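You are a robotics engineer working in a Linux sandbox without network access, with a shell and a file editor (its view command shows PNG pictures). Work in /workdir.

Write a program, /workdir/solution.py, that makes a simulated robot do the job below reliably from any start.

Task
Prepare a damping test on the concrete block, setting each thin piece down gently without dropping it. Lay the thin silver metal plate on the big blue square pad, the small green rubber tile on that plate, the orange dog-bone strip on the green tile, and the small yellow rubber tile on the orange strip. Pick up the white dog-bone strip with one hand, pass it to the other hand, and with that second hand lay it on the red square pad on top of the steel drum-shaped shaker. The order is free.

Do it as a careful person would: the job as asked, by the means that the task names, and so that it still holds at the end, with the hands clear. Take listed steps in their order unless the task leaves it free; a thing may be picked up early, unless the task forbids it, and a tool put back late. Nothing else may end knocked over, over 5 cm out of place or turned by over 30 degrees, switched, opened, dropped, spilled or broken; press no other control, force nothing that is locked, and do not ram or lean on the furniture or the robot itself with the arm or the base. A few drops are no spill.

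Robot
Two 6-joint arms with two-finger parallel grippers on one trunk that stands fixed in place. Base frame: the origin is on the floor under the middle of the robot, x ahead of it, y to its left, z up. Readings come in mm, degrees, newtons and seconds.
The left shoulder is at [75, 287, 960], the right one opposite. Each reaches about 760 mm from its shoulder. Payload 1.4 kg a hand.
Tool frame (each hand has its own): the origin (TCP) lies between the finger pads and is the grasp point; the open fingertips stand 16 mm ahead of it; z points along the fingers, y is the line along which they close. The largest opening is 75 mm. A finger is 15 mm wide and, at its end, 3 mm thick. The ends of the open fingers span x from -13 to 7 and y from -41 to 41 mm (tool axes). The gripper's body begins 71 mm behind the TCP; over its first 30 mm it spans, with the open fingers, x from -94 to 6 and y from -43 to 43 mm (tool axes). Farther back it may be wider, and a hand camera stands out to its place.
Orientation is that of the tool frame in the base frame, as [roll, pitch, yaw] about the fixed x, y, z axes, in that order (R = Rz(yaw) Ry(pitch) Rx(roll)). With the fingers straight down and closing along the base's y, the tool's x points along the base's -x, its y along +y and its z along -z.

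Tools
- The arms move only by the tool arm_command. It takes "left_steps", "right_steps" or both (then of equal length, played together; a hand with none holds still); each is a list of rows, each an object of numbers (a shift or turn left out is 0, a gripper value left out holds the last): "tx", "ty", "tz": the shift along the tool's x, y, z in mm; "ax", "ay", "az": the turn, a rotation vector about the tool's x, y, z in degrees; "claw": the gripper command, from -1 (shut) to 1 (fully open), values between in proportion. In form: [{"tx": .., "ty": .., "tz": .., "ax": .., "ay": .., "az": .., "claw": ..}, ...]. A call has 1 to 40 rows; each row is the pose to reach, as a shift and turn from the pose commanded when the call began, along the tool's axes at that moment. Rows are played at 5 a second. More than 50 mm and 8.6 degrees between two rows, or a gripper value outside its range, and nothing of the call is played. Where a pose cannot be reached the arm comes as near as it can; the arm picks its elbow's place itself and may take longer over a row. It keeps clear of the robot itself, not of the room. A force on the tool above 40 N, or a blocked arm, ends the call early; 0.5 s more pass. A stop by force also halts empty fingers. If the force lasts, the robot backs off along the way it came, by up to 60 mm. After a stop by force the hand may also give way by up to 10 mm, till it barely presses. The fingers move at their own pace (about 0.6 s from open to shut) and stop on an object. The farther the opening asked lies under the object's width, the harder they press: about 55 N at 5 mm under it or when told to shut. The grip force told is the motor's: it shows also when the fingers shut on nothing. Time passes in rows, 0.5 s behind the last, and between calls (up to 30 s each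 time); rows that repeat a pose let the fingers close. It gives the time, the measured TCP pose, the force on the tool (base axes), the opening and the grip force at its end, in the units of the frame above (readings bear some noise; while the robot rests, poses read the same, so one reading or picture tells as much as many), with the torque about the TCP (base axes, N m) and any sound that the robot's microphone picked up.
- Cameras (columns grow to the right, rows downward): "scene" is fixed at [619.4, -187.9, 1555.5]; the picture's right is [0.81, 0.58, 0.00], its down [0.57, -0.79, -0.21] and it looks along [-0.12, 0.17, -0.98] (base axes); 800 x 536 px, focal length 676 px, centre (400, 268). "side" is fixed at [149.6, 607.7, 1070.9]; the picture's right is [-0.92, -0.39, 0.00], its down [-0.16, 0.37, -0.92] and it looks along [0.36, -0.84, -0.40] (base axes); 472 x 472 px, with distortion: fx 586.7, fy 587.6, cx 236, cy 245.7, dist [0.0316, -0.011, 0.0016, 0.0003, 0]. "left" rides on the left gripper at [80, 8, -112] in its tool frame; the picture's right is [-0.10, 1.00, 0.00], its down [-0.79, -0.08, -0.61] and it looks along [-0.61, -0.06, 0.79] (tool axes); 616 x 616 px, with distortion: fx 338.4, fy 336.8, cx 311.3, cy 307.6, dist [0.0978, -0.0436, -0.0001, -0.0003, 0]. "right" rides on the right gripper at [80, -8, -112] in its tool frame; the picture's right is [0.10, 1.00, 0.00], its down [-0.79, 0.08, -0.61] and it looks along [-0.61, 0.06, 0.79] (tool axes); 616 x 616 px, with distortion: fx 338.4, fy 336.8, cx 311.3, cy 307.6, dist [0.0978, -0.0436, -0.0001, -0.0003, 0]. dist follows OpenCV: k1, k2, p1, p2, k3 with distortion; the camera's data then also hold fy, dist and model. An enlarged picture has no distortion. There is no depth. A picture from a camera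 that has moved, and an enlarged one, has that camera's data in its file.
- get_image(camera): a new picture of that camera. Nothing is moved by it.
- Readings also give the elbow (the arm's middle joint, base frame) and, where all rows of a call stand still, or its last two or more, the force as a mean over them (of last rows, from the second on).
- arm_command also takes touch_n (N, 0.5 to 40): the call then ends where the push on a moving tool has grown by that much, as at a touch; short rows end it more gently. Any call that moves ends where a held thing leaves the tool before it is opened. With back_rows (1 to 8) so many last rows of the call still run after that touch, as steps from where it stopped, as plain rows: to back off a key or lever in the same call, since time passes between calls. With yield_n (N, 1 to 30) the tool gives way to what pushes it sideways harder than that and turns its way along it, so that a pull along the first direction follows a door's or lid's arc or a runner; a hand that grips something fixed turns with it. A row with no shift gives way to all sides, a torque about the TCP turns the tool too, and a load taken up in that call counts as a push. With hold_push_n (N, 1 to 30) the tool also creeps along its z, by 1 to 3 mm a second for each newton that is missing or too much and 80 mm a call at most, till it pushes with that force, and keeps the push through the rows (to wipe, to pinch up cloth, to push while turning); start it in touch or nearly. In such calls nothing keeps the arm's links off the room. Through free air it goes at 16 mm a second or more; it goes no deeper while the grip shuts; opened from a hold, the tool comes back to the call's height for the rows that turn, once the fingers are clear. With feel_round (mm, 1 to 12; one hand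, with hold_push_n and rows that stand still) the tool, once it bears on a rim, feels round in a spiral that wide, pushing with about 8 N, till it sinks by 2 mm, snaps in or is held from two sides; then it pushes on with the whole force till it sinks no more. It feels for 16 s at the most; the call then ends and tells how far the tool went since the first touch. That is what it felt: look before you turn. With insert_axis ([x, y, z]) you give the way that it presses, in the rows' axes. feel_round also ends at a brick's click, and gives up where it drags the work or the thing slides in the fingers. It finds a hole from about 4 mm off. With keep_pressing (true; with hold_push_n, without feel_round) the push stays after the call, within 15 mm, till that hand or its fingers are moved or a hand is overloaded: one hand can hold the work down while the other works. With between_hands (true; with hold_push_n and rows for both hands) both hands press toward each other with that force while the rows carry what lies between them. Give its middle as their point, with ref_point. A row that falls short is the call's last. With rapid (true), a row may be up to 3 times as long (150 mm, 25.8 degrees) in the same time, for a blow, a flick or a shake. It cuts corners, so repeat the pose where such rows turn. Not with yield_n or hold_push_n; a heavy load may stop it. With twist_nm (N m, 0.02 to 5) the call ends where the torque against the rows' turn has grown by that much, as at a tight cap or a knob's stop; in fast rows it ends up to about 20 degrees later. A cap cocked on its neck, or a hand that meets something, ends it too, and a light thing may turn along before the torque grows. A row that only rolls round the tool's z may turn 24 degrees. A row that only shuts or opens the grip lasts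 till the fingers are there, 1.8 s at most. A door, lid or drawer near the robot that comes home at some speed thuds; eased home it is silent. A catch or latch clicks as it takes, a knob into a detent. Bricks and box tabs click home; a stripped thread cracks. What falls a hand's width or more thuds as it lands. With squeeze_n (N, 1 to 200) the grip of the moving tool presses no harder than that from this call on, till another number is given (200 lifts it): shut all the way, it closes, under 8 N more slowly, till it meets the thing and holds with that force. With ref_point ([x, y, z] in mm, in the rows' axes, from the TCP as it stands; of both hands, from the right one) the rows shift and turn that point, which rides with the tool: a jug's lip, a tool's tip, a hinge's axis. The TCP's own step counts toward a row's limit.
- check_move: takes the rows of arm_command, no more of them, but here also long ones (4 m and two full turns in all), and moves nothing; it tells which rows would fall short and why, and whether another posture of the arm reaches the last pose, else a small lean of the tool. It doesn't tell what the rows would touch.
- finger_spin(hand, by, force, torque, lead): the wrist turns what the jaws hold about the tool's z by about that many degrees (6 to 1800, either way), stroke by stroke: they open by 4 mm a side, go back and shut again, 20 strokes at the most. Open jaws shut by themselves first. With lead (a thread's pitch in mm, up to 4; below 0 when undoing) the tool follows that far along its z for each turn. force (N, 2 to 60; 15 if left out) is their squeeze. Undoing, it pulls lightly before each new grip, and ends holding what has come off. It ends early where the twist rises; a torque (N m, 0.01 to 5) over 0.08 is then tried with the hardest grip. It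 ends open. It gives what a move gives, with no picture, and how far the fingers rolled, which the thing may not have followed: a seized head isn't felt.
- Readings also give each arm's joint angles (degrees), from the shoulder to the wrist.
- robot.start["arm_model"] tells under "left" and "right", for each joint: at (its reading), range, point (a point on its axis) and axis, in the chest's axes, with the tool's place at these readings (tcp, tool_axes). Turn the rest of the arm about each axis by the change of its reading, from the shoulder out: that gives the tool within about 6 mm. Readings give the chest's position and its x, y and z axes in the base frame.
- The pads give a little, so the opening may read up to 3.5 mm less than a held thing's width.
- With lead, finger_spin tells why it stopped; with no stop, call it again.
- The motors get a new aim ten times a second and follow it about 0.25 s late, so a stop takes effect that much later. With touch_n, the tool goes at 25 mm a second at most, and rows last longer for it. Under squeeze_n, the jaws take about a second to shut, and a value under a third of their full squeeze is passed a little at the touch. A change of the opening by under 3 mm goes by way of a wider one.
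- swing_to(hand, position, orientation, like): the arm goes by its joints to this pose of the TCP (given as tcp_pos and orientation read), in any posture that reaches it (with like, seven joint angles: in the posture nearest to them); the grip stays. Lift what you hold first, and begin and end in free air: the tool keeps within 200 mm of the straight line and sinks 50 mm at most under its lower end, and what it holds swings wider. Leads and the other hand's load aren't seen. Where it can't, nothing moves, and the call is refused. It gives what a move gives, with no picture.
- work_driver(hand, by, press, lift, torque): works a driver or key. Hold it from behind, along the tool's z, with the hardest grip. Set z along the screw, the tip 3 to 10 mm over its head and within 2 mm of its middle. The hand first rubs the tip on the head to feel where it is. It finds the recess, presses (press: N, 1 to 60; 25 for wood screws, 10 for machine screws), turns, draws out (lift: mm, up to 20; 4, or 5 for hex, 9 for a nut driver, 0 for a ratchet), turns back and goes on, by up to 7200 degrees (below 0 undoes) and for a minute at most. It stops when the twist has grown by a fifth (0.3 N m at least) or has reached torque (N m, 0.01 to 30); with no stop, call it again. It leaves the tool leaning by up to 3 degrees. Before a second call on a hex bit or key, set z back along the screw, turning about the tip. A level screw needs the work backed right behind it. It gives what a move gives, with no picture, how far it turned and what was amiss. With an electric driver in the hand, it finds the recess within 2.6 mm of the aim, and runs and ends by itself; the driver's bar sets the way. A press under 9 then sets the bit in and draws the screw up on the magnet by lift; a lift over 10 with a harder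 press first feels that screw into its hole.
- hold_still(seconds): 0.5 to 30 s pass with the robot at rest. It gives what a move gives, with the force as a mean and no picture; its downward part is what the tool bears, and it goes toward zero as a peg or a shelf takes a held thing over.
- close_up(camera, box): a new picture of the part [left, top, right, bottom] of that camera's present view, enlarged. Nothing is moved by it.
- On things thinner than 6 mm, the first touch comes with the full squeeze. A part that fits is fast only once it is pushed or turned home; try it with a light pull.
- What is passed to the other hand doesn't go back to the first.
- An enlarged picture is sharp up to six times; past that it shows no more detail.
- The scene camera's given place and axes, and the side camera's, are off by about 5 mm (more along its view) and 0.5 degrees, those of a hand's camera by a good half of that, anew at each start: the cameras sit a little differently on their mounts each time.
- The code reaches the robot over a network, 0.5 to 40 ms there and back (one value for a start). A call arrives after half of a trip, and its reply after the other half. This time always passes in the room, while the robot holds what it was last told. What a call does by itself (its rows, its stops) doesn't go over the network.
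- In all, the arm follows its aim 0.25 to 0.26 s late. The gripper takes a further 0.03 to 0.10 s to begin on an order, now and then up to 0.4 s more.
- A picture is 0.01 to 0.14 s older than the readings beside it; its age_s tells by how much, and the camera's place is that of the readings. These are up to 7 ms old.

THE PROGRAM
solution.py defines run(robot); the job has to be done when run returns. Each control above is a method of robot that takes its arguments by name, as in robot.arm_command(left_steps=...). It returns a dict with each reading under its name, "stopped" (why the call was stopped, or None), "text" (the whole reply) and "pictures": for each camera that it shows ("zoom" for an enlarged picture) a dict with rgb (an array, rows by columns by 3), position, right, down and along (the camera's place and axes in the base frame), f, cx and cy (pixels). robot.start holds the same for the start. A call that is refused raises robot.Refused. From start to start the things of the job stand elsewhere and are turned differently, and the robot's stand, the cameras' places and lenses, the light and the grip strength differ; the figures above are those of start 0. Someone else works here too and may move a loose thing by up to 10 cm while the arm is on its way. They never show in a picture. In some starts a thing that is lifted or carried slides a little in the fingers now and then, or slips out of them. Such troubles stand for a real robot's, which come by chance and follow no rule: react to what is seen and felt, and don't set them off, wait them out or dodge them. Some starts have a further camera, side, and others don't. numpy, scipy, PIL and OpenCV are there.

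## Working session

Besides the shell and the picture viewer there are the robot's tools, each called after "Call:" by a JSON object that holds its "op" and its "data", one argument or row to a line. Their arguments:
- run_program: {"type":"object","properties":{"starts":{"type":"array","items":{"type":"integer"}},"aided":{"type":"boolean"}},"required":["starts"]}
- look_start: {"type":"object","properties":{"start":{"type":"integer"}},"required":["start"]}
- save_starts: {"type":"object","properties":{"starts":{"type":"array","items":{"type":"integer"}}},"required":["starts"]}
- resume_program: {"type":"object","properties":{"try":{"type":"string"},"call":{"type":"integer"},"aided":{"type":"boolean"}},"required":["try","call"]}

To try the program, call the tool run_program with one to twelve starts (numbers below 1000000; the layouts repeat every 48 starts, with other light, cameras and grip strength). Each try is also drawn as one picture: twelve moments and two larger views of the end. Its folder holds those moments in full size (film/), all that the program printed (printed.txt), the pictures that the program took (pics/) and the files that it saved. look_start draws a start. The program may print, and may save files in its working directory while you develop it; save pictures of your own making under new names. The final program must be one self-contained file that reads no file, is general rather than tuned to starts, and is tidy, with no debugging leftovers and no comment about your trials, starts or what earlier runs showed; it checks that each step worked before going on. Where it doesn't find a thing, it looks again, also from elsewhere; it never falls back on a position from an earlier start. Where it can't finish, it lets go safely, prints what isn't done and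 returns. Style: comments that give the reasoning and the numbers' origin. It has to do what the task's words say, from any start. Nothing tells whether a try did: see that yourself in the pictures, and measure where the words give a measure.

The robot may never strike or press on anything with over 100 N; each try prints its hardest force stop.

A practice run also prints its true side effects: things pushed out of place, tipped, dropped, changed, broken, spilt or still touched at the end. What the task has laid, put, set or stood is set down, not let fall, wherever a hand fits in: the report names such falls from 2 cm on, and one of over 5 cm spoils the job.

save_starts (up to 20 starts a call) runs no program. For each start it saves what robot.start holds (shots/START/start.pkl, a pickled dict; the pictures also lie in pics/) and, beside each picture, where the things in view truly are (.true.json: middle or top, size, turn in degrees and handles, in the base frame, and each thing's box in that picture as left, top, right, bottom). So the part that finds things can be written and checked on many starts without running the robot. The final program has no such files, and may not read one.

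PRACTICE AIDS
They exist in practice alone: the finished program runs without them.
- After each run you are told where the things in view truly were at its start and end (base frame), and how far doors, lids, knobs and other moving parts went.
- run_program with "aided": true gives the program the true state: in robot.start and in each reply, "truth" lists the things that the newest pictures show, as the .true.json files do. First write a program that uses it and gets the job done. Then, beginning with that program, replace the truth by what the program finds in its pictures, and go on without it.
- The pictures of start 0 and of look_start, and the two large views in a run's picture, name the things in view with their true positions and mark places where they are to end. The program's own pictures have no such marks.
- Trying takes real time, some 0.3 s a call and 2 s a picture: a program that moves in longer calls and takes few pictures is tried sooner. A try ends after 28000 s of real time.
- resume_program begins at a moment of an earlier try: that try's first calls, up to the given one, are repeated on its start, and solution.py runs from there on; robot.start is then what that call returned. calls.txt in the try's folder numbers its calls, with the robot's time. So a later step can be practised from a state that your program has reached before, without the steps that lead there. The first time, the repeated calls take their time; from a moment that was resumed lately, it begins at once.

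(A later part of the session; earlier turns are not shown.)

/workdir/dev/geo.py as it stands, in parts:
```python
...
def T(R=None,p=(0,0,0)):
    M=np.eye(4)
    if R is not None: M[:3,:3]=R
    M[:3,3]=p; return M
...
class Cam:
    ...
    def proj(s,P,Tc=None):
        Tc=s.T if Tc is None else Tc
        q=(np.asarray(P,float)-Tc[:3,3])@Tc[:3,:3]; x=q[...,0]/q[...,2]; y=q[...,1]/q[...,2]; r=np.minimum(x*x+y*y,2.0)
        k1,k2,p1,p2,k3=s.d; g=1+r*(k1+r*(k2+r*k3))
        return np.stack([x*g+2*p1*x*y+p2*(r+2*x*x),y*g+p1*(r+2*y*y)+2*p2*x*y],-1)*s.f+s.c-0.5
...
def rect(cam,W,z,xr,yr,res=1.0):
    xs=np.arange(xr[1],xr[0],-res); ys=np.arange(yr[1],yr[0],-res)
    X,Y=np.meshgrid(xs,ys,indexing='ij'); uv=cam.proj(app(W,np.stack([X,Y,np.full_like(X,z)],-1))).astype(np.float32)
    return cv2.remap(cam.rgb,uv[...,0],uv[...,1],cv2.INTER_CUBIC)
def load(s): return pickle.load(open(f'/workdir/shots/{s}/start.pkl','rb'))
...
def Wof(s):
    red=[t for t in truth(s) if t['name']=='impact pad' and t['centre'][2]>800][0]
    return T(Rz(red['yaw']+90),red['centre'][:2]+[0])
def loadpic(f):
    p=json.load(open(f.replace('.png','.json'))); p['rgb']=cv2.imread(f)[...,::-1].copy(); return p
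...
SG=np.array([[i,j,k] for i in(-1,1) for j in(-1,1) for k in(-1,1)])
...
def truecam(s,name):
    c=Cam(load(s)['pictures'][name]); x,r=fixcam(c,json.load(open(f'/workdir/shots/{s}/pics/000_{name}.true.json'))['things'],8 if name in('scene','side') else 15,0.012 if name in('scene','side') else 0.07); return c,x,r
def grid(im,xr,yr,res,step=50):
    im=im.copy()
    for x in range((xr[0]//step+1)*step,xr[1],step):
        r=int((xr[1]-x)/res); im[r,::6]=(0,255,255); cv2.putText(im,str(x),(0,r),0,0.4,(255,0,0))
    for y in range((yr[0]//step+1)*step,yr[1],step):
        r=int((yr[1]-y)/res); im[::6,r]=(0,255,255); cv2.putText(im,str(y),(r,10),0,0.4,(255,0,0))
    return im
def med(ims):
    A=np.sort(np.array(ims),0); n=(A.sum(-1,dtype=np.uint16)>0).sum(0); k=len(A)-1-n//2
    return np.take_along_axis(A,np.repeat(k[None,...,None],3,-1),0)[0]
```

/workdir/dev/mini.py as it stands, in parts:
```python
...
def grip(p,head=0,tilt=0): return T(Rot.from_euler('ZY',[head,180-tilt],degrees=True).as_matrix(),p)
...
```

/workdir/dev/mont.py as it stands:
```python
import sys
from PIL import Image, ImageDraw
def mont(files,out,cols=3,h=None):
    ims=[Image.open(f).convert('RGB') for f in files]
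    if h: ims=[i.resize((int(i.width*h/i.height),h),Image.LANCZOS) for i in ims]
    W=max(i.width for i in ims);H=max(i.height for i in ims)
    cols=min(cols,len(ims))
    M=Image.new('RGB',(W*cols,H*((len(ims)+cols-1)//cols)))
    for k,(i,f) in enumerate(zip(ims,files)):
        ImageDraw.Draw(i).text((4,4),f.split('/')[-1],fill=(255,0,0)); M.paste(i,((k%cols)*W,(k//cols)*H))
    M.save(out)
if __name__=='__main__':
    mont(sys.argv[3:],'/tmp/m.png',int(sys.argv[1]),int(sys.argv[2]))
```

Call:
{"op": "run_program", "data": {
  "starts": [0],
  "aided": true
}}

```text
start 0: the program ran to its end; ended at 33 s after 40 calls; force stops 0; side effects: none; picture: runs/005_start0/film.png
truly, at the start (base frame, mm): shim middle [492.0, -228.0, 551.0], turned -49.0 degrees; impact pad middle [463.0, -42.0, 560.0], turned -89.0 degrees; rubber sample middle [474.0, 92.0, 558.0], turned -91.0 degrees; tensile coupon middle [610.0, 25.0, 553.0], turned 8.0 degrees; tensile coupon middle [571.0, 107.0, 553.0], turned -8.0 degrees; impact pad middle [670.0, -170.0, 896.0], turned -90.0 degrees; rubber sample middle [535.0, -25.0, 580.0], turned -90.0 degrees; specimen shaker table middle [673.0, -174.0, 868.0], slid to -0.0 (shut -5.0, open 5.0)
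truly, at the end (base frame, mm): shim middle [492.0, -228.0, 551.0], turned -49.0 degrees; impact pad middle [463.0, -42.0, 560.0], turned -89.0 degrees; rubber sample middle [474.0, 92.0, 558.0], turned -91.0 degrees; tensile coupon middle [610.0, 25.0, 553.0], turned 8.0 degrees; tensile coupon middle [571.0, 107.0, 553.0], turned -8.0 degrees; impact pad middle [670.0, -170.0, 896.0], turned -90.0 degrees; rubber sample middle [535.0, -25.0, 580.0], turned -90.0 degrees; specimen shaker table middle [673.0, -174.0, 868.0], slid to -0.0 (shut -5.0, open 5.0); grey cooling blower speed dial middle [827.0, -115.0, 590.0], turned to 0.0 degrees (shut 0.0, open 100.0)
truly, parts that move: specimen shaker table slides from -5 (shut) to 5 (open) mm: -0 at the start, -0 to -0 on the way, -0 at the end; grey cooling blower speed dial turns from 0 (shut) to 100 (open) degrees: 0 at the start, 0 to 0 on the way, 0 at the end
7] None None
left t 15.8 cmd [481. 150. 640.] err [ 3.9  -2.1   4.2  -0.24 -0.66 -0.2 ] F [1.7, 0.1, 1.8] None None
left t 16.6 cmd [480. 150. 640.] err [ 2.8  -1.1   3.2  -0.17 -0.47 -0.2 ] F [1.3, -0.9, 1.0] None None
left t 17.3 cmd [479. 150. 640.] err [ 1.2  -1.2   1.9  -0.1  -0.28 -0.3 ] F [1.3, -0.2, 0.4] None None
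left t 18.0 cmd [478. 150. 640.] err [ 1.2  -0.4   1.4  -0.07 -0.19 -0.3 ] F [1.8, -0.8, -0.1] None None
left t 18.7 cmd [478. 151. 640.] err [-0.4  -0.1   0.7  -0.03 -0.09 -0.2 ] F [2.0, -1.0, -1.3] None None
left t 19.5 cmd [478. 152. 640.] err [-0.5 -1.1  0.5  0.  -0.  -0.2] F [1.4, 0.1, 0.0] None None
left t 20.2 cmd [478. 153. 640.] err [-0.6  -1.2   0.2  -0.03 -0.09 -0.1 ] F [1.7, -0.8, -0.8] None None
left t 20.9 cmd [478. 154. 640.] err [-0.7  -1.9   0.1  -0.03 -0.09 -0.1 ] F [1.1, -0.6, 0.8] None None
left t 21.6 cmd [478. 153. 640.] err [-0.9  -1.4   0.1  -0.03 -0.09 -0.2 ] F [0.6, -0.2, 0.2] None None
left t 22.4 cmd [478. 152. 640.] err [-1.1  -1.4   0.2  -0.03 -0.09 -0.2 ] F [-0.2, 0.7, 0.6] None None
left t 23.1 cmd [478. 151. 640.] err [-1.2  -0.8   0.2  -0.03 -0.09 -0.3 ] F [0.2, 1.0, 0.4] None None
left t 23.8 cmd [478. 150. 640.] err [-1.3   0.    0.   -0.03 -0.09 -0.3 ] F [-1.9, 0.1, 2.0] None None
left t 24.5 cmd [478. 149. 640.] err [-1.3   0.9   0.   -0.03 -0.09 -0.3 ] F [-2.0, 0.9, 2.0] None None
left t 25.2 cmd [478. 148. 640.] err [-0.9   1.2   0.2  -0.03 -0.09 -0.2 ] F [-2.1, 0.6, 1.4] None None
left t 26.0 cmd [478. 148. 641.] err [-0.9   1.2  -0.6  -0.03 -0.09 -0.2 ] F [-1.5, 0.2, 0.8] None None
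left t 26.7 cmd [478. 148. 642.] err [-0.9   1.2  -1.5  -0.03 -0.09 -0.2 ] F [-0.2, 1.3, -0.6] None None
left t 27.4 cmd [478. 148. 643.] err [-1.    1.2  -2.5  -0.03 -0.09 -0.2 ] F [-0.1, -0.2, -0.6] None None
left t 28.2 cmd [478. 148. 644.] err [-1.9   1.1  -3.7   0.03  0.09 -0.2 ] F [0.4, 0.6, 0.1] None None
left t 28.9 cmd [478. 148. 643.] err [-2.    0.9  -2.9   0.03  0.09 -0.2 ] F [0.3, 0.6, -0.2] None None
left t 29.6 cmd [478. 148. 642.] err [-1.9   1.   -1.8   0.03  0.09 -0.2 ] F [-0.9, 1.2, -0.4] None None
left t 30.3 cmd [478. 148. 641.] err [-2.    1.   -1.    0.03  0.09 -0.2 ] F [-1.6, 1.0, 1.1] None None
left t 31.1 cmd [478. 148. 640.] err [-1.8   0.7   0.    0.03  0.09 -0.2 ] F [-2.9, 2.1, 3.4] None None
left t 31.8 cmd [478. 148. 639.] err [-1.7  0.7  1.1 -0.   0.  -0.2] F [-0.3, 1.2, 1.0] None None
left t 32.5 cmd [478. 148. 638.] err [-1.6   1.    2.    0.03  0.09 -0.2 ] F [-2.1, 0.8, 2.0] None None
```

```bash
cd /workdir; head -12 runs/005_start0/printed.txt | cut -c1-300; ls runs/005_start0/pics; P=runs/005_start0/pics; python3 dev/mont.py 3 620 $P/00[1-9]_side.png $P/01*_scene.png
```

```text
left t 2.8 cmd [300. 230. 760.] err [ 2.   -2.2   2.6   0.16 -0.37 -0.1 ] F [-0.8, -0.2, 2.8] None None
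[{'name': 'shim', 'centre': [492.0, -228.0, 551.0], 'size': [60.0, 30.0, 2.0], 'yaw': -49.0, 'tilt': 0, 'foot_top_z': [550.0, 552.0]}]
left t 6.4 cmd [300. 230. 760.] err [-1.    0.5  -2.1   0.16  0.39  0.7 ] F [1.6, -0.4, -1.1] None None
left t 8.1 cmd [300. 230. 760.] err [-0.8   0.1  -2.    0.07  0.35  0.4 ] F [2.5, -0.4, -2.1] [3.04, -0.76, -2.06] None
left t 10.7 cmd [480. 150. 640.] err [-2.3  -0.3   4.8  -0.07 -0.19 -0.3 ] F [-1.8, 0.2, 4.0] None None
left t 11.5 cmd [481. 150. 640.] err [-1.7  -0.6   4.6  -0.1  -0.28 -0.3 ] F [-2.1, 1.3, 0.2] None None
left t 12.2 cmd [482. 150. 640.] err [-0.3  -1.5   4.7  -0.21 -0.56 -0.3 ] F [-3.5, 1.4, 1.5] None None
left t 12.9 cmd [483. 150. 640.] err [ 0.6  -1.6   4.5  -0.24 -0.66 -0.2 ] F [-3.5, 1.2, 2.5] None None
left t 13.7 cmd [484. 150. 640.] err [ 1.6  -1.8   5.   -0.27 -0.75 -0.2 ] F [-4.8, 0.8, 4.2] None None
left t 14.4 cmd [483. 150. 640.] err [ 2.1  -2.2   4.3  -0.24 -0.66 -0.2 ] F [-0.8, -0.8, 1.5] None None
left t 15.1 cmd [482. 150. 640.] err [ 3.1  -2.1   4.2  -0.24 -0.66 -0.2 ] F [-1.6, 0.0, 1.7] None None
left t 15.8 cmd [481. 150. 640.] err [ 3.9  -2.1   4.2  -0.24 -0.66 -0.2 ] F [1.7, 0.1, 1.8] None None
000_left.json
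000_left.png
000_right.json
000_right.png
000_scene.json
000_scene.png
000_side.json
000_side.png
002_side.json
002_side.png
003_left.json
003_left.png
006_side.json
006_side.png
008_side.json
008_side.png
010_side.json
010_side.png
011_scene.json
011_scene.png
```

View /tmp/m.png

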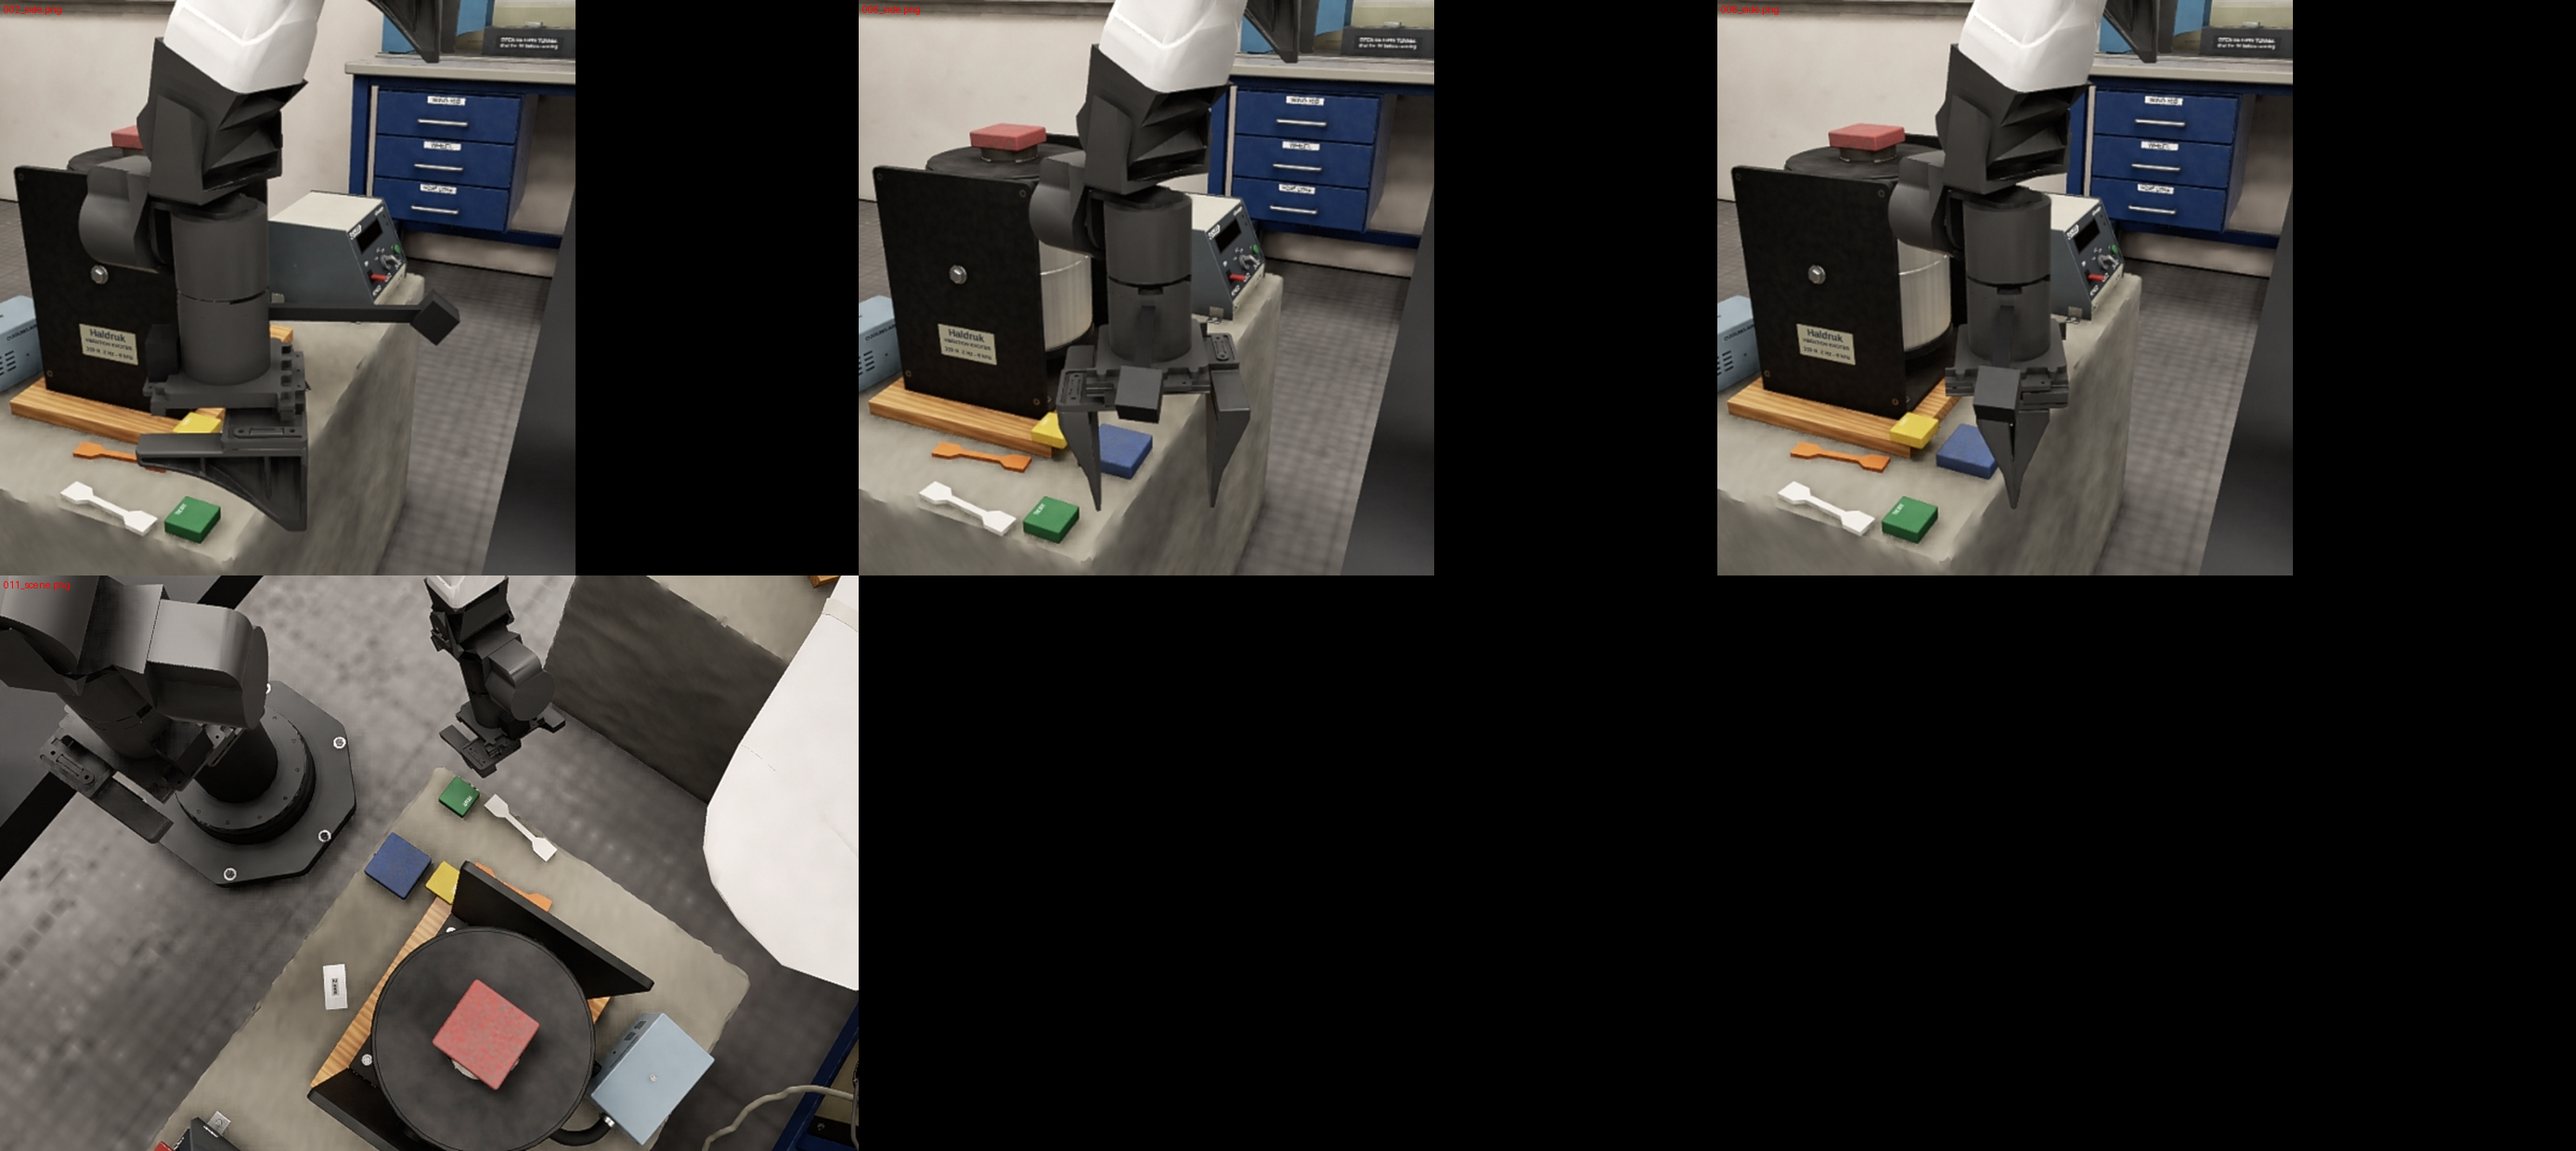

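```bash
cd /workdir/dev; python3 - <<'E'
from geo import *
from mini import grip
tc=truecam(0,'side')[0]
out=[]
for f,G,plane,off in (('002',grip([302,227.8,762.6],23,0),'xz',0),('002',grip([302,227.8,762.6],23,0),'xz',40),('006',grip([299,230.5,758],-67,0),'yz',0)):
    c=Cam(loadpic(f'../runs/005_start0/pics/{f}_side.png')); c.T=tc.T
    # picture rows: -tool z up ; columns
    if plane=='xz': M=np.array([[0,-1,0,0],[0,0,1,off],[-1,0,0,0],[0,0,0,1.]])
    else: M=np.array([[0,0,1,off],[0,1,0,0],[-1,0,0,0],[0,0,0,1.]])
    xr=(-40,340);yr=(-110,140)
    im=rect(c,G@M,0,xr,yr,0.4); im=(255*(im/255.)**0.6).astype(np.uint8)
    out.append(grid(im,xr,yr,0.4,20))
cv2.imwrite('/tmp/a.png',np.hstack(out)[...,::-1])
E
```

```text
(no output)
```

View /tmp/a.png

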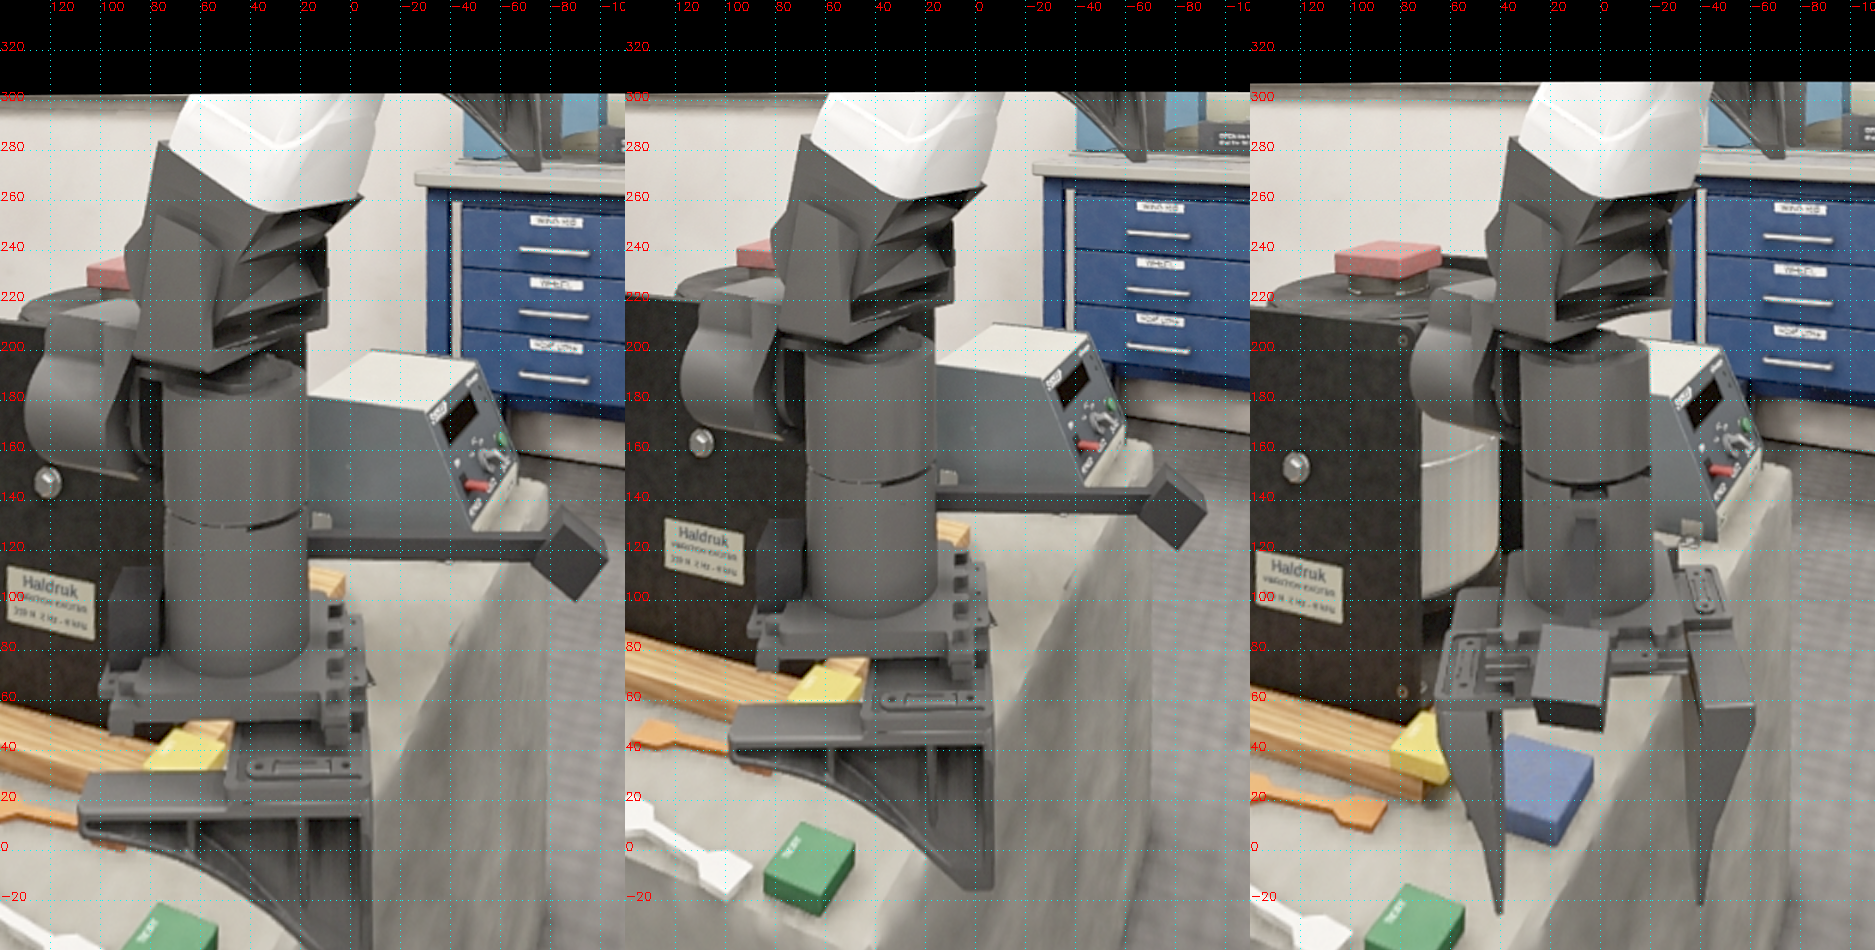

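```bash
mkdir -p /workdir/src; cd /workdir/src; cat > p1_model.py <<'E'
import cv2
import numpy as np
from scipy.spatial.transform import Rotation

# ----------------------------------------------------------------------------
# Poses (4 x 4 matrices, mm; angles in degrees unless named otherwise)
# ----------------------------------------------------------------------------
inv = np.linalg.inv
norm = np.linalg.norm


def pose(p=(0, 0, 0), R=None):
    p = np.asarray(p, float)
    lead = p.shape[:-1] if R is None else np.broadcast_shapes(p.shape[:-1], np.shape(R)[:-2])
    M = np.zeros(lead + (4, 4))
    M[..., :3, :3] = np.eye(3) if R is None else R
    M[..., :3, 3] = p
    M[..., 3, 3] = 1
    return M


def turn(axis, angle):
    """Rotation about the x (0), y (1) or z (2) axis; the angle may be an array."""
    a = np.radians(angle)
    i, j = (axis + 1) % 3, (axis + 2) % 3
    M = np.zeros(np.shape(a) + (4, 4))
    M[..., axis, axis] = M[..., 3, 3] = 1
    M[..., i, i] = M[..., j, j] = np.cos(a)
    M[..., j, i] = np.sin(a)
    M[..., i, j] = -np.sin(a)
    return M


def flat(x, y, z, yaw):
    return pose((x, y, z)) @ turn(2, yaw)


def yaw_of(M):
    return np.degrees(np.arctan2(M[..., 1, 0], M[..., 0, 0]))


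def wrap(a, period=360):
    return (a + period / 2) % period - period / 2


def apply(M, points):
    return np.asarray(points, float) @ np.swapaxes(M[..., :3, :3], -1, -2) + \
        (M[..., None, :3, 3] if M.ndim > 2 else M[:3, 3])


def twist(v):
    """Pose from a shift (mm) and a rotation vector (degrees)."""
    v = np.asarray(v, float)
    return pose(v[..., :3], Rotation.from_rotvec(v[..., 3:], degrees=True).as_matrix())


def untwist(M):
    return np.concatenate([M[..., :3, 3], Rotation.from_matrix(M[..., :3, :3]).as_rotvec(degrees=True)], -1)


def raised(M, dz):
    return pose((0, 0, dz)) @ M


# ----------------------------------------------------------------------------
# The arms. Lengths are those of robot.start["arm_model"], turned to the zero
# posture. Joints here: azimuth, shoulder, elbow, wrist pitch, wrist yaw, roll.
# ----------------------------------------------------------------------------
YAW_AXIS = {"left": (60, 300, 960), "right": (60, -300, 960)}
UPPER, FORE, WRIST, HAND = 264.0, (245.0, 60.0), 74.0, (166.3, 44.0)
# The elbow is straight at 13.8 degrees, so its range is cut off before that.
Q_MIN = np.array([-140, -88, 18, -88, -88, -118.0])
Q_MAX = np.array([140, 118, 175, 88, 88, 118.0])
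FLANGE_TO_TCP = pose((HAND[0], 0, -HAND[1])) @ turn(1, 90)


def frames(side, q):
    """Shoulder, elbow, wrist pitch, wrist yaw and tool frames for joints q (..., 6)."""
    q = np.asarray(q, float)
    shoulder = pose(YAW_AXIS[side]) @ turn(2, q[..., 0]) @ pose((20, 0, 0)) @ turn(1, q[..., 1])
    elbow = shoulder @ pose((0, 0, UPPER)) @ turn(1, q[..., 2] - 90)
    pitch = elbow @ pose((FORE[0], 0, FORE[1])) @ turn(1, q[..., 3])
    yaw = pitch @ pose((WRIST, 0, 0)) @ turn(2, q[..., 4])
    return shoulder, elbow, pitch, yaw, yaw @ turn(0, q[..., 5]) @ FLANGE_TO_TCP


def forward(side, q):
    return frames(side, q)[-1]


def inverse(side, tool):
    """Elbow-up joints for tool poses (..., 4, 4). Out of reach gives an elbow below its range."""
    F = tool @ inv(FLANGE_TO_TCP)
    p = F[..., :3, 3] - YAW_AXIS[side]
    azimuth = np.degrees(np.arctan2(p[..., 1], p[..., 0]))
    R = turn(2, -azimuth) @ F
    pitch = np.arctan2(-R[..., 2, 0], R[..., 0, 0])
    pitch = np.where(pitch < -np.pi / 2, pitch + 2 * np.pi, pitch)
    yaw = np.degrees(np.arcsin(np.clip(R[..., 1, 0], -1, 1)))
    roll = np.degrees(np.arctan2(-R[..., 1, 2], R[..., 1, 1]))
    roll = turn(2, -yaw) @ turn(1, -np.degrees(pitch)) @ R
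    roll = np.degrees(np.arctan2(roll[..., 2, 1], roll[..., 1, 1]))
    r = np.hypot(p[..., 0], p[..., 1]) - 20 - WRIST * np.cos(pitch)
    z = p[..., 2] + WRIST * np.sin(pitch)
    fore, crank = np.hypot(*FORE), np.degrees(np.arctan2(FORE[1], FORE[0]))
    bend = np.arccos(np.clip((r * r + z * z - UPPER ** 2 - fore ** 2) / (2 * UPPER * fore), -1, 1))
    shoulder = np.degrees(np.arctan2(r, z) - np.arctan2(fore * np.sin(bend), UPPER + fore * np.cos(bend)))
    elbow = np.degrees(bend) + crank
    return np.stack([azimuth, shoulder, elbow, np.degrees(pitch) - shoulder - elbow + 90, yaw, roll], -1)


def joint_room(q):
    """Degrees left to the nearest joint limit."""
    return np.minimum(q - Q_MIN, Q_MAX - q).min(-1)


def beads(a, b, radius, n):
    return np.c_[np.linspace(a, b, n), np.full(n, radius)]


# The robot as spheres (x, y, z, radius), measured in side views of the arm.
# A finger is a wedge: its outline in the tool's x and z, 3 mm thick at the tip
# and 24 mm at the root.
FINGER_OUTLINE = np.array([(7, 16), (-4, 16), (-15, 4), (-30, -13), (-52, -31), (-94, -52), (-94, -71), (7, -71)], float)
TIP = np.array([7.0, 0.0, 16.0])  # the fingers' lowest corner whenever the hand leans forward
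FINGER_POINTS = np.array([(6, 15), (-3, 15), (5, 7), (-10, 7), (4, -2), (-18, -2), (3, -13), (-12, -13), (-27, -14),
                          (1, -27), (-20, -25), (-38, -26), (-1, -42), (-27, -42), (-50, -37), (-63, -44), (-75, -50),
                          (-86, -58), (-3, -60), (-30, -60), (-60, -60)], float)
PALM = np.vstack([beads((x, -36, -82), (x, 36, -82), 11, 6) for x in (-84, -64, -44, -24, -4)] +
                 [beads((-44, 0, -110), (-44, 0, -170), 30, 4), beads((-15, 0, -121), (65, 0, -121), 9, 7),
                  [(86, 0, -120, 21), (-80, 0, -110, 18)]])
LINKS = (beads((0, 0, 0), (0, 0, UPPER), 42, 6),
         np.vstack([beads((30, 0, 45), (FORE[0], 0, FORE[1]), 38, 7)]),
         np.vstack([[(0, 0, 0, 44), (30, 0, 35, 36)], beads((WRIST, 0, 40), (WRIST, 0, 60), 35, 2)]))


def finger_spheres(opening):
    half = (3 + (16 - FINGER_POINTS[:, 1]) * 21 / 73) / 2
    return np.vstack([np.c_[FINGER_POINTS[:, 0], s * (opening / 2 + half), FINGER_POINTS[:, 1], half] for s in (-1, 1)])


def arm_spheres(side, q, opening, load=None):
    """Centres (..., n, 3) and radii of one arm: the fingers first, then the load (spheres in tool axes) last."""
    F = frames(side, q)
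    parts = [(F[4], finger_spheres(opening)), (F[4], PALM), (F[2], LINKS[2]), (F[1], LINKS[1]), (F[0], LINKS[0])]
    if load is not None:
        parts.append((F[4], load))
    return np.concatenate([apply(M, s[:, :3]) for M, s in parts], -2), np.concatenate([s[:, 3] for _, s in parts])


N_FINGER = 2 * len(FINGER_POINTS)
N_HAND = N_FINGER + len(PALM) + len(LINKS[2])


class Solid:
    """An upright box (three half sizes) or cylinder (radius, half height)."""

    def __init__(self, place, half):
        self.place, self.half = place, np.array(half, float)

    def moved(self, M):
        return Solid(M @ self.place, self.half)

    def distance(self, points):
        p = np.abs((points - self.place[:3, 3]) @ self.place[:3, :3])
        if len(self.half) == 2:
            p = np.stack([np.hypot(p[..., 0], p[..., 1]), p[..., 2]], -1)
        d = p - self.half
        return np.sqrt((np.maximum(d, 0) ** 2).sum(-1)) + np.minimum(d.max(-1), 0)


def box(x, y, z, yaw=0.0):
    ranges = np.array([x, y, z], float)
    return Solid(turn(2, yaw) @ pose(ranges.mean(1)), (ranges[:, 1] - ranges[:, 0]) / 2)


def drum(radius, z):
    return Solid(pose((0, 0, np.mean(z))), (radius, (z[1] - z[0]) / 2))


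TRUNK = [box((-110, 112), (-400, 400), (820, 895)), drum(70, (0, 820)), drum(40, (895, 1500))]

# ----------------------------------------------------------------------------
# The fixed rig in the bench frame: origin on the floor under the shaker's
# axis, x along its side plates away from the controls, y to the left. Sizes
# were measured in top views of the rig. Where the rig stands is found anew.
# ----------------------------------------------------------------------------
BLOCK_TOP, BOARD_TOP, TABLE_TOP = 550.0, 572.0, 886.0
BLOCK = box((-253, 283), (-546, 292), (0, BLOCK_TOP), -1.9)
BOARD = box((-135, 135), (-172.5, 172.5), (BLOCK_TOP, BOARD_TOP))
SHAKER = [box((-111, 111), (123, 136), (BOARD_TOP, 856)), box((-111, 111), (-136, -123), (BOARD_TOP, 856)),
          box((-111, 111), (-136, 136), (BOARD_TOP, 586)), drum(107, (600, 864)), drum(36, (864, TABLE_TOP)),
          box((-14, 14), (-150, 150), (715, 745))]
BLOWER = box((170, 285), (10, 170), (BLOCK_TOP, 650), -1.9)
NEIGHBOURS = [BLOWER,
              box((-235, -5), (-535, -275), (BLOCK_TOP, 730), -1.9),   # sweep controller
              box((125, 185), (-440, -255), (BLOCK_TOP, 730), -1.9),   # sensor posts
              box((15, 290), (185, 1200), (945, 1010), -1.9),          # wing of the model aircraft
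              box((-290, 300), (730, 1400), (0, 660), -1.9)]           # the second block and what stands on it
E
cd ../dev; python3 - <<'E'
import sys; sys.path.insert(0,'../src')
from p1_model import *
import geo
np.set_printoptions(precision=2,suppress=True,linewidth=200)
for s in (0,10):
  d=geo.load(s)
  for h in('left','right'):
    M=pose(d[h+'_tcp_pos'],Rotation.from_euler('xyz',d[h+'_orientation'],degrees=True).as_matrix())
    q=inverse(h,M); print(q,d[h+'_joint angles'],untwist(inv(M)@forward(h,q)))
q=np.random.uniform(Q_MIN*.7+[0,0,20,0,0,0],Q_MAX*.7,(2000,6)); q2=inverse('left',forward('left',q)); print((np.abs(q-q2).max(1)<1e-6).mean())
# overlay
def draw(s,name):
    c=geo.truecam(s,name)[0]; d=geo.load(s); im=cv2.resize(c.rgb,None,fx=1.5,fy=1.5,interpolation=cv2.INTER_CUBIC)
    B=geo.Wof(s)@flat(3,-4,0,1.9)
    for S in [x.moved(B) for x in [BLOCK,BOARD]+SHAKER+NEIGHBOURS]+TRUNK:
        if len(S.half)==3:
            V=geo.SG*S.half; E=[(V[i],V[j]) for i in range(8) for j in range(i) if (geo.SG[i]!=geo.SG[j]).sum()==1]
        else:
            a=np.linspace(0,6.283,30); E=[((S.half[0]*np.cos(a[i]),S.half[0]*np.sin(a[i]),z),(S.half[0]*np.cos(a[i+1]),S.half[0]*np.sin(a[i+1]),z)) for i in range(29) for z in(-S.half[1],S.half[1])]
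        for a,b in E:
            P=apply(S.place,np.linspace(a,b,10)); P=P[((P-c.T[:3,3])@c.T[:3,2])>150]
            if len(P)>1: cv2.polylines(im,[((c.proj(P)+.5)*1.5).astype(np.int32)],False,(0,255,0),1)
    for h in('left','right'):
        M=pose(d[h+'_tcp_pos'],Rotation.from_euler('xyz',d[h+'_orientation'],degrees=True).as_matrix())
        C,r=arm_spheres(h,inverse(h,M),75)
        for p,rr in zip(C,r):
            z=(p-c.T[:3,3])@c.T[:3,2]
            if z>200: cv2.circle(im,tuple(((c.proj(p)+.5)*1.5).astype(int).tolist()),int(1.5*rr*c.f[0]/z),(255,0,0),1)
    return im
a=np.hstack([draw(31,'side'),draw(10,'side'),draw(38,'side')]); b=np.hstack([draw(37,'scene'),draw(38,'scene')])[:,:a.shape[1]]
cv2.imwrite('/tmp/a.png',np.vstack([a,b])[...,::-1])
E
```

```text
[-41.02  11.16  82.49  86.12   0.34 -40.82] [41.0, 11.2, 0.0, 82.5, 86.1, 90.3, 40.8] [ 0. -0.  0.  0. -0. -0.]
[29.09 12.74 80.54 86.33 -0.33 28.88] [29.1, 12.8, 0.0, 80.5, 86.4, 90.3, 28.9] [ 0. -0.  0.  0.  0.  0.]
[19.74 -2.82 97.71 84.84  0.43 20.24] [-19.8, -2.8, 0.0, 97.7, 84.9, 90.5, -20.3] [ 0.  0.  0.  0.  0. -0.]
[ 0.26 26.77 93.24 59.8   0.4  -0.24] [0.2, 26.8, 0.0, 93.3, 59.8, 89.6, -0.3] [ 0.  0.  0. -0.  0.  0.]
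0.814
```

View /tmp/a.png

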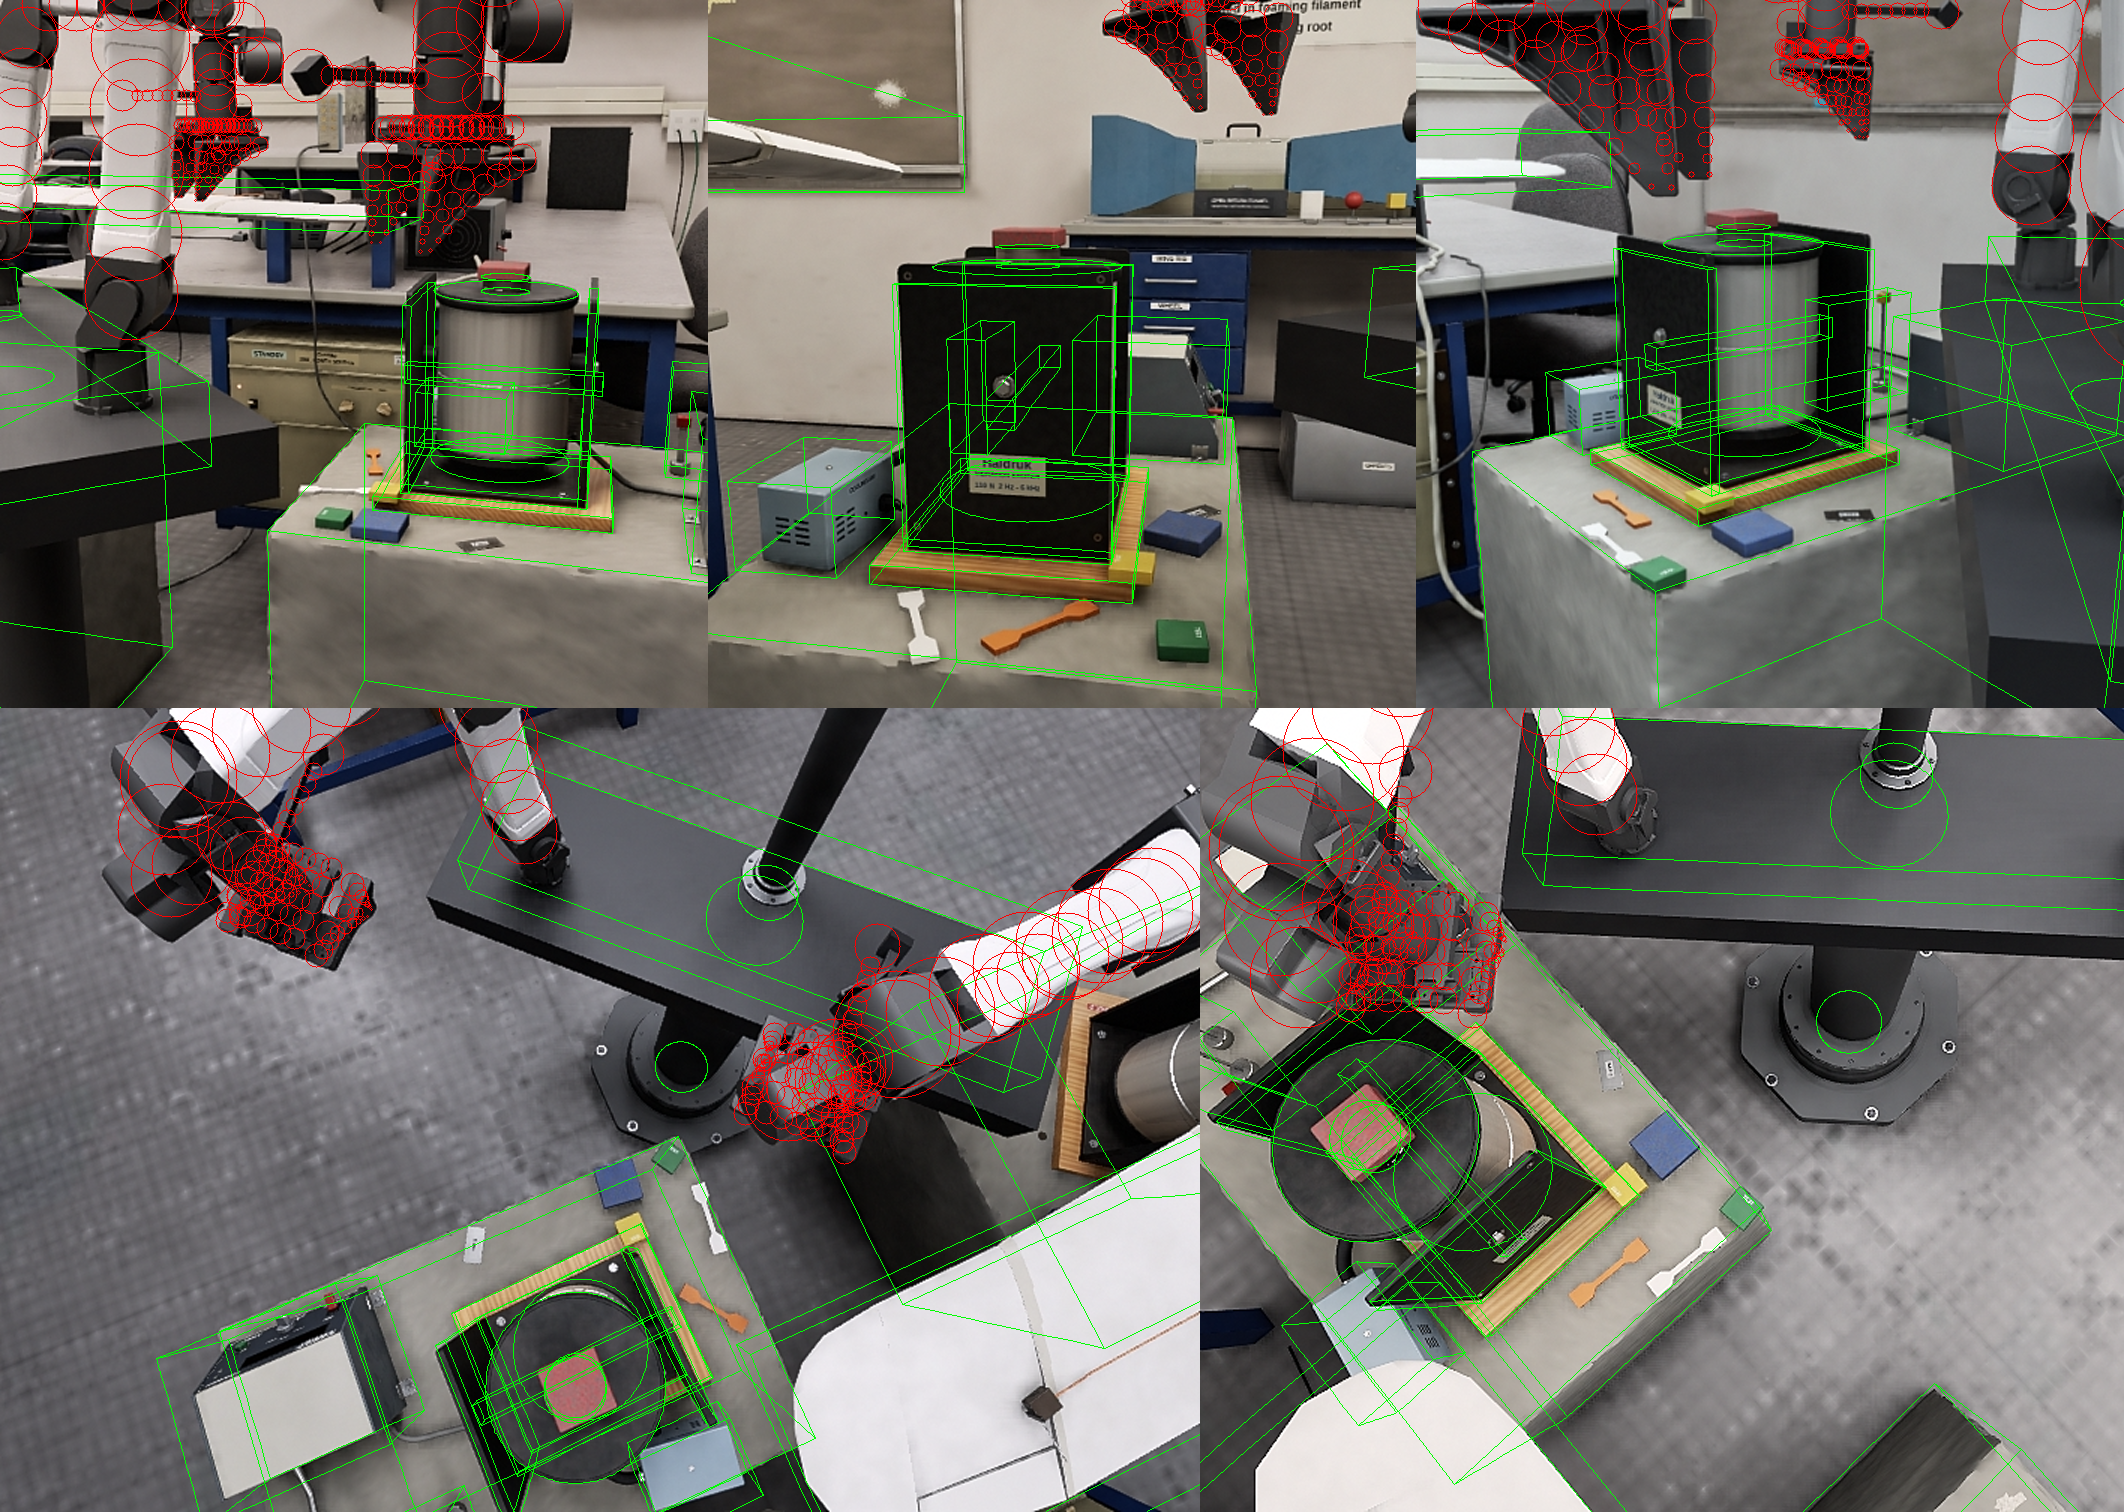

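```bash
cd /workdir/dev; python3 - <<'E'
import sys; sys.path.insert(0,'../src')
from p1_model import *
import geo
from geo import grid,med,rect
C=[geo.truecam(s,'scene')[0] for s in range(60)]
xr=(-250,350);yr=(-500,500)
a=[grid(med([rect(C[s],np.eye(4),z,xr,yr,1.25) for s in range(60) if C[s].T[0,3]<600 and s in(1,2,8,10,15,17,20,37,38,42,44,45,46,47,49,50)]),xr,yr,1.25) for z in (880,895)]
S=[geo.truecam(s,'side')[0] for s in range(60)]
out=[]
for y in (136,130):
    ims=[]
    for s in range(60):
        B=geo.Wof(s)@flat(3,-4,0,1.9)
        p=apply(inv(B),S[s].T[:3,3])
        if p[1]>400: ims.append(rect(S[s],B@np.array([[0,1,0,0],[0,0,1,y],[1,0,0,0],[0,0,0,1.]]),0,(530,930),(-200,200),0.5))
    out.append(grid((255*(med(ims)/255.)**.6).astype(np.uint8),(530,930),(-200,200),0.5,20))
cv2.imwrite('/tmp/a.png',np.vstack([np.hstack(a),np.hstack(out)])[...,::-1])
E
```

```text
(no output)
```

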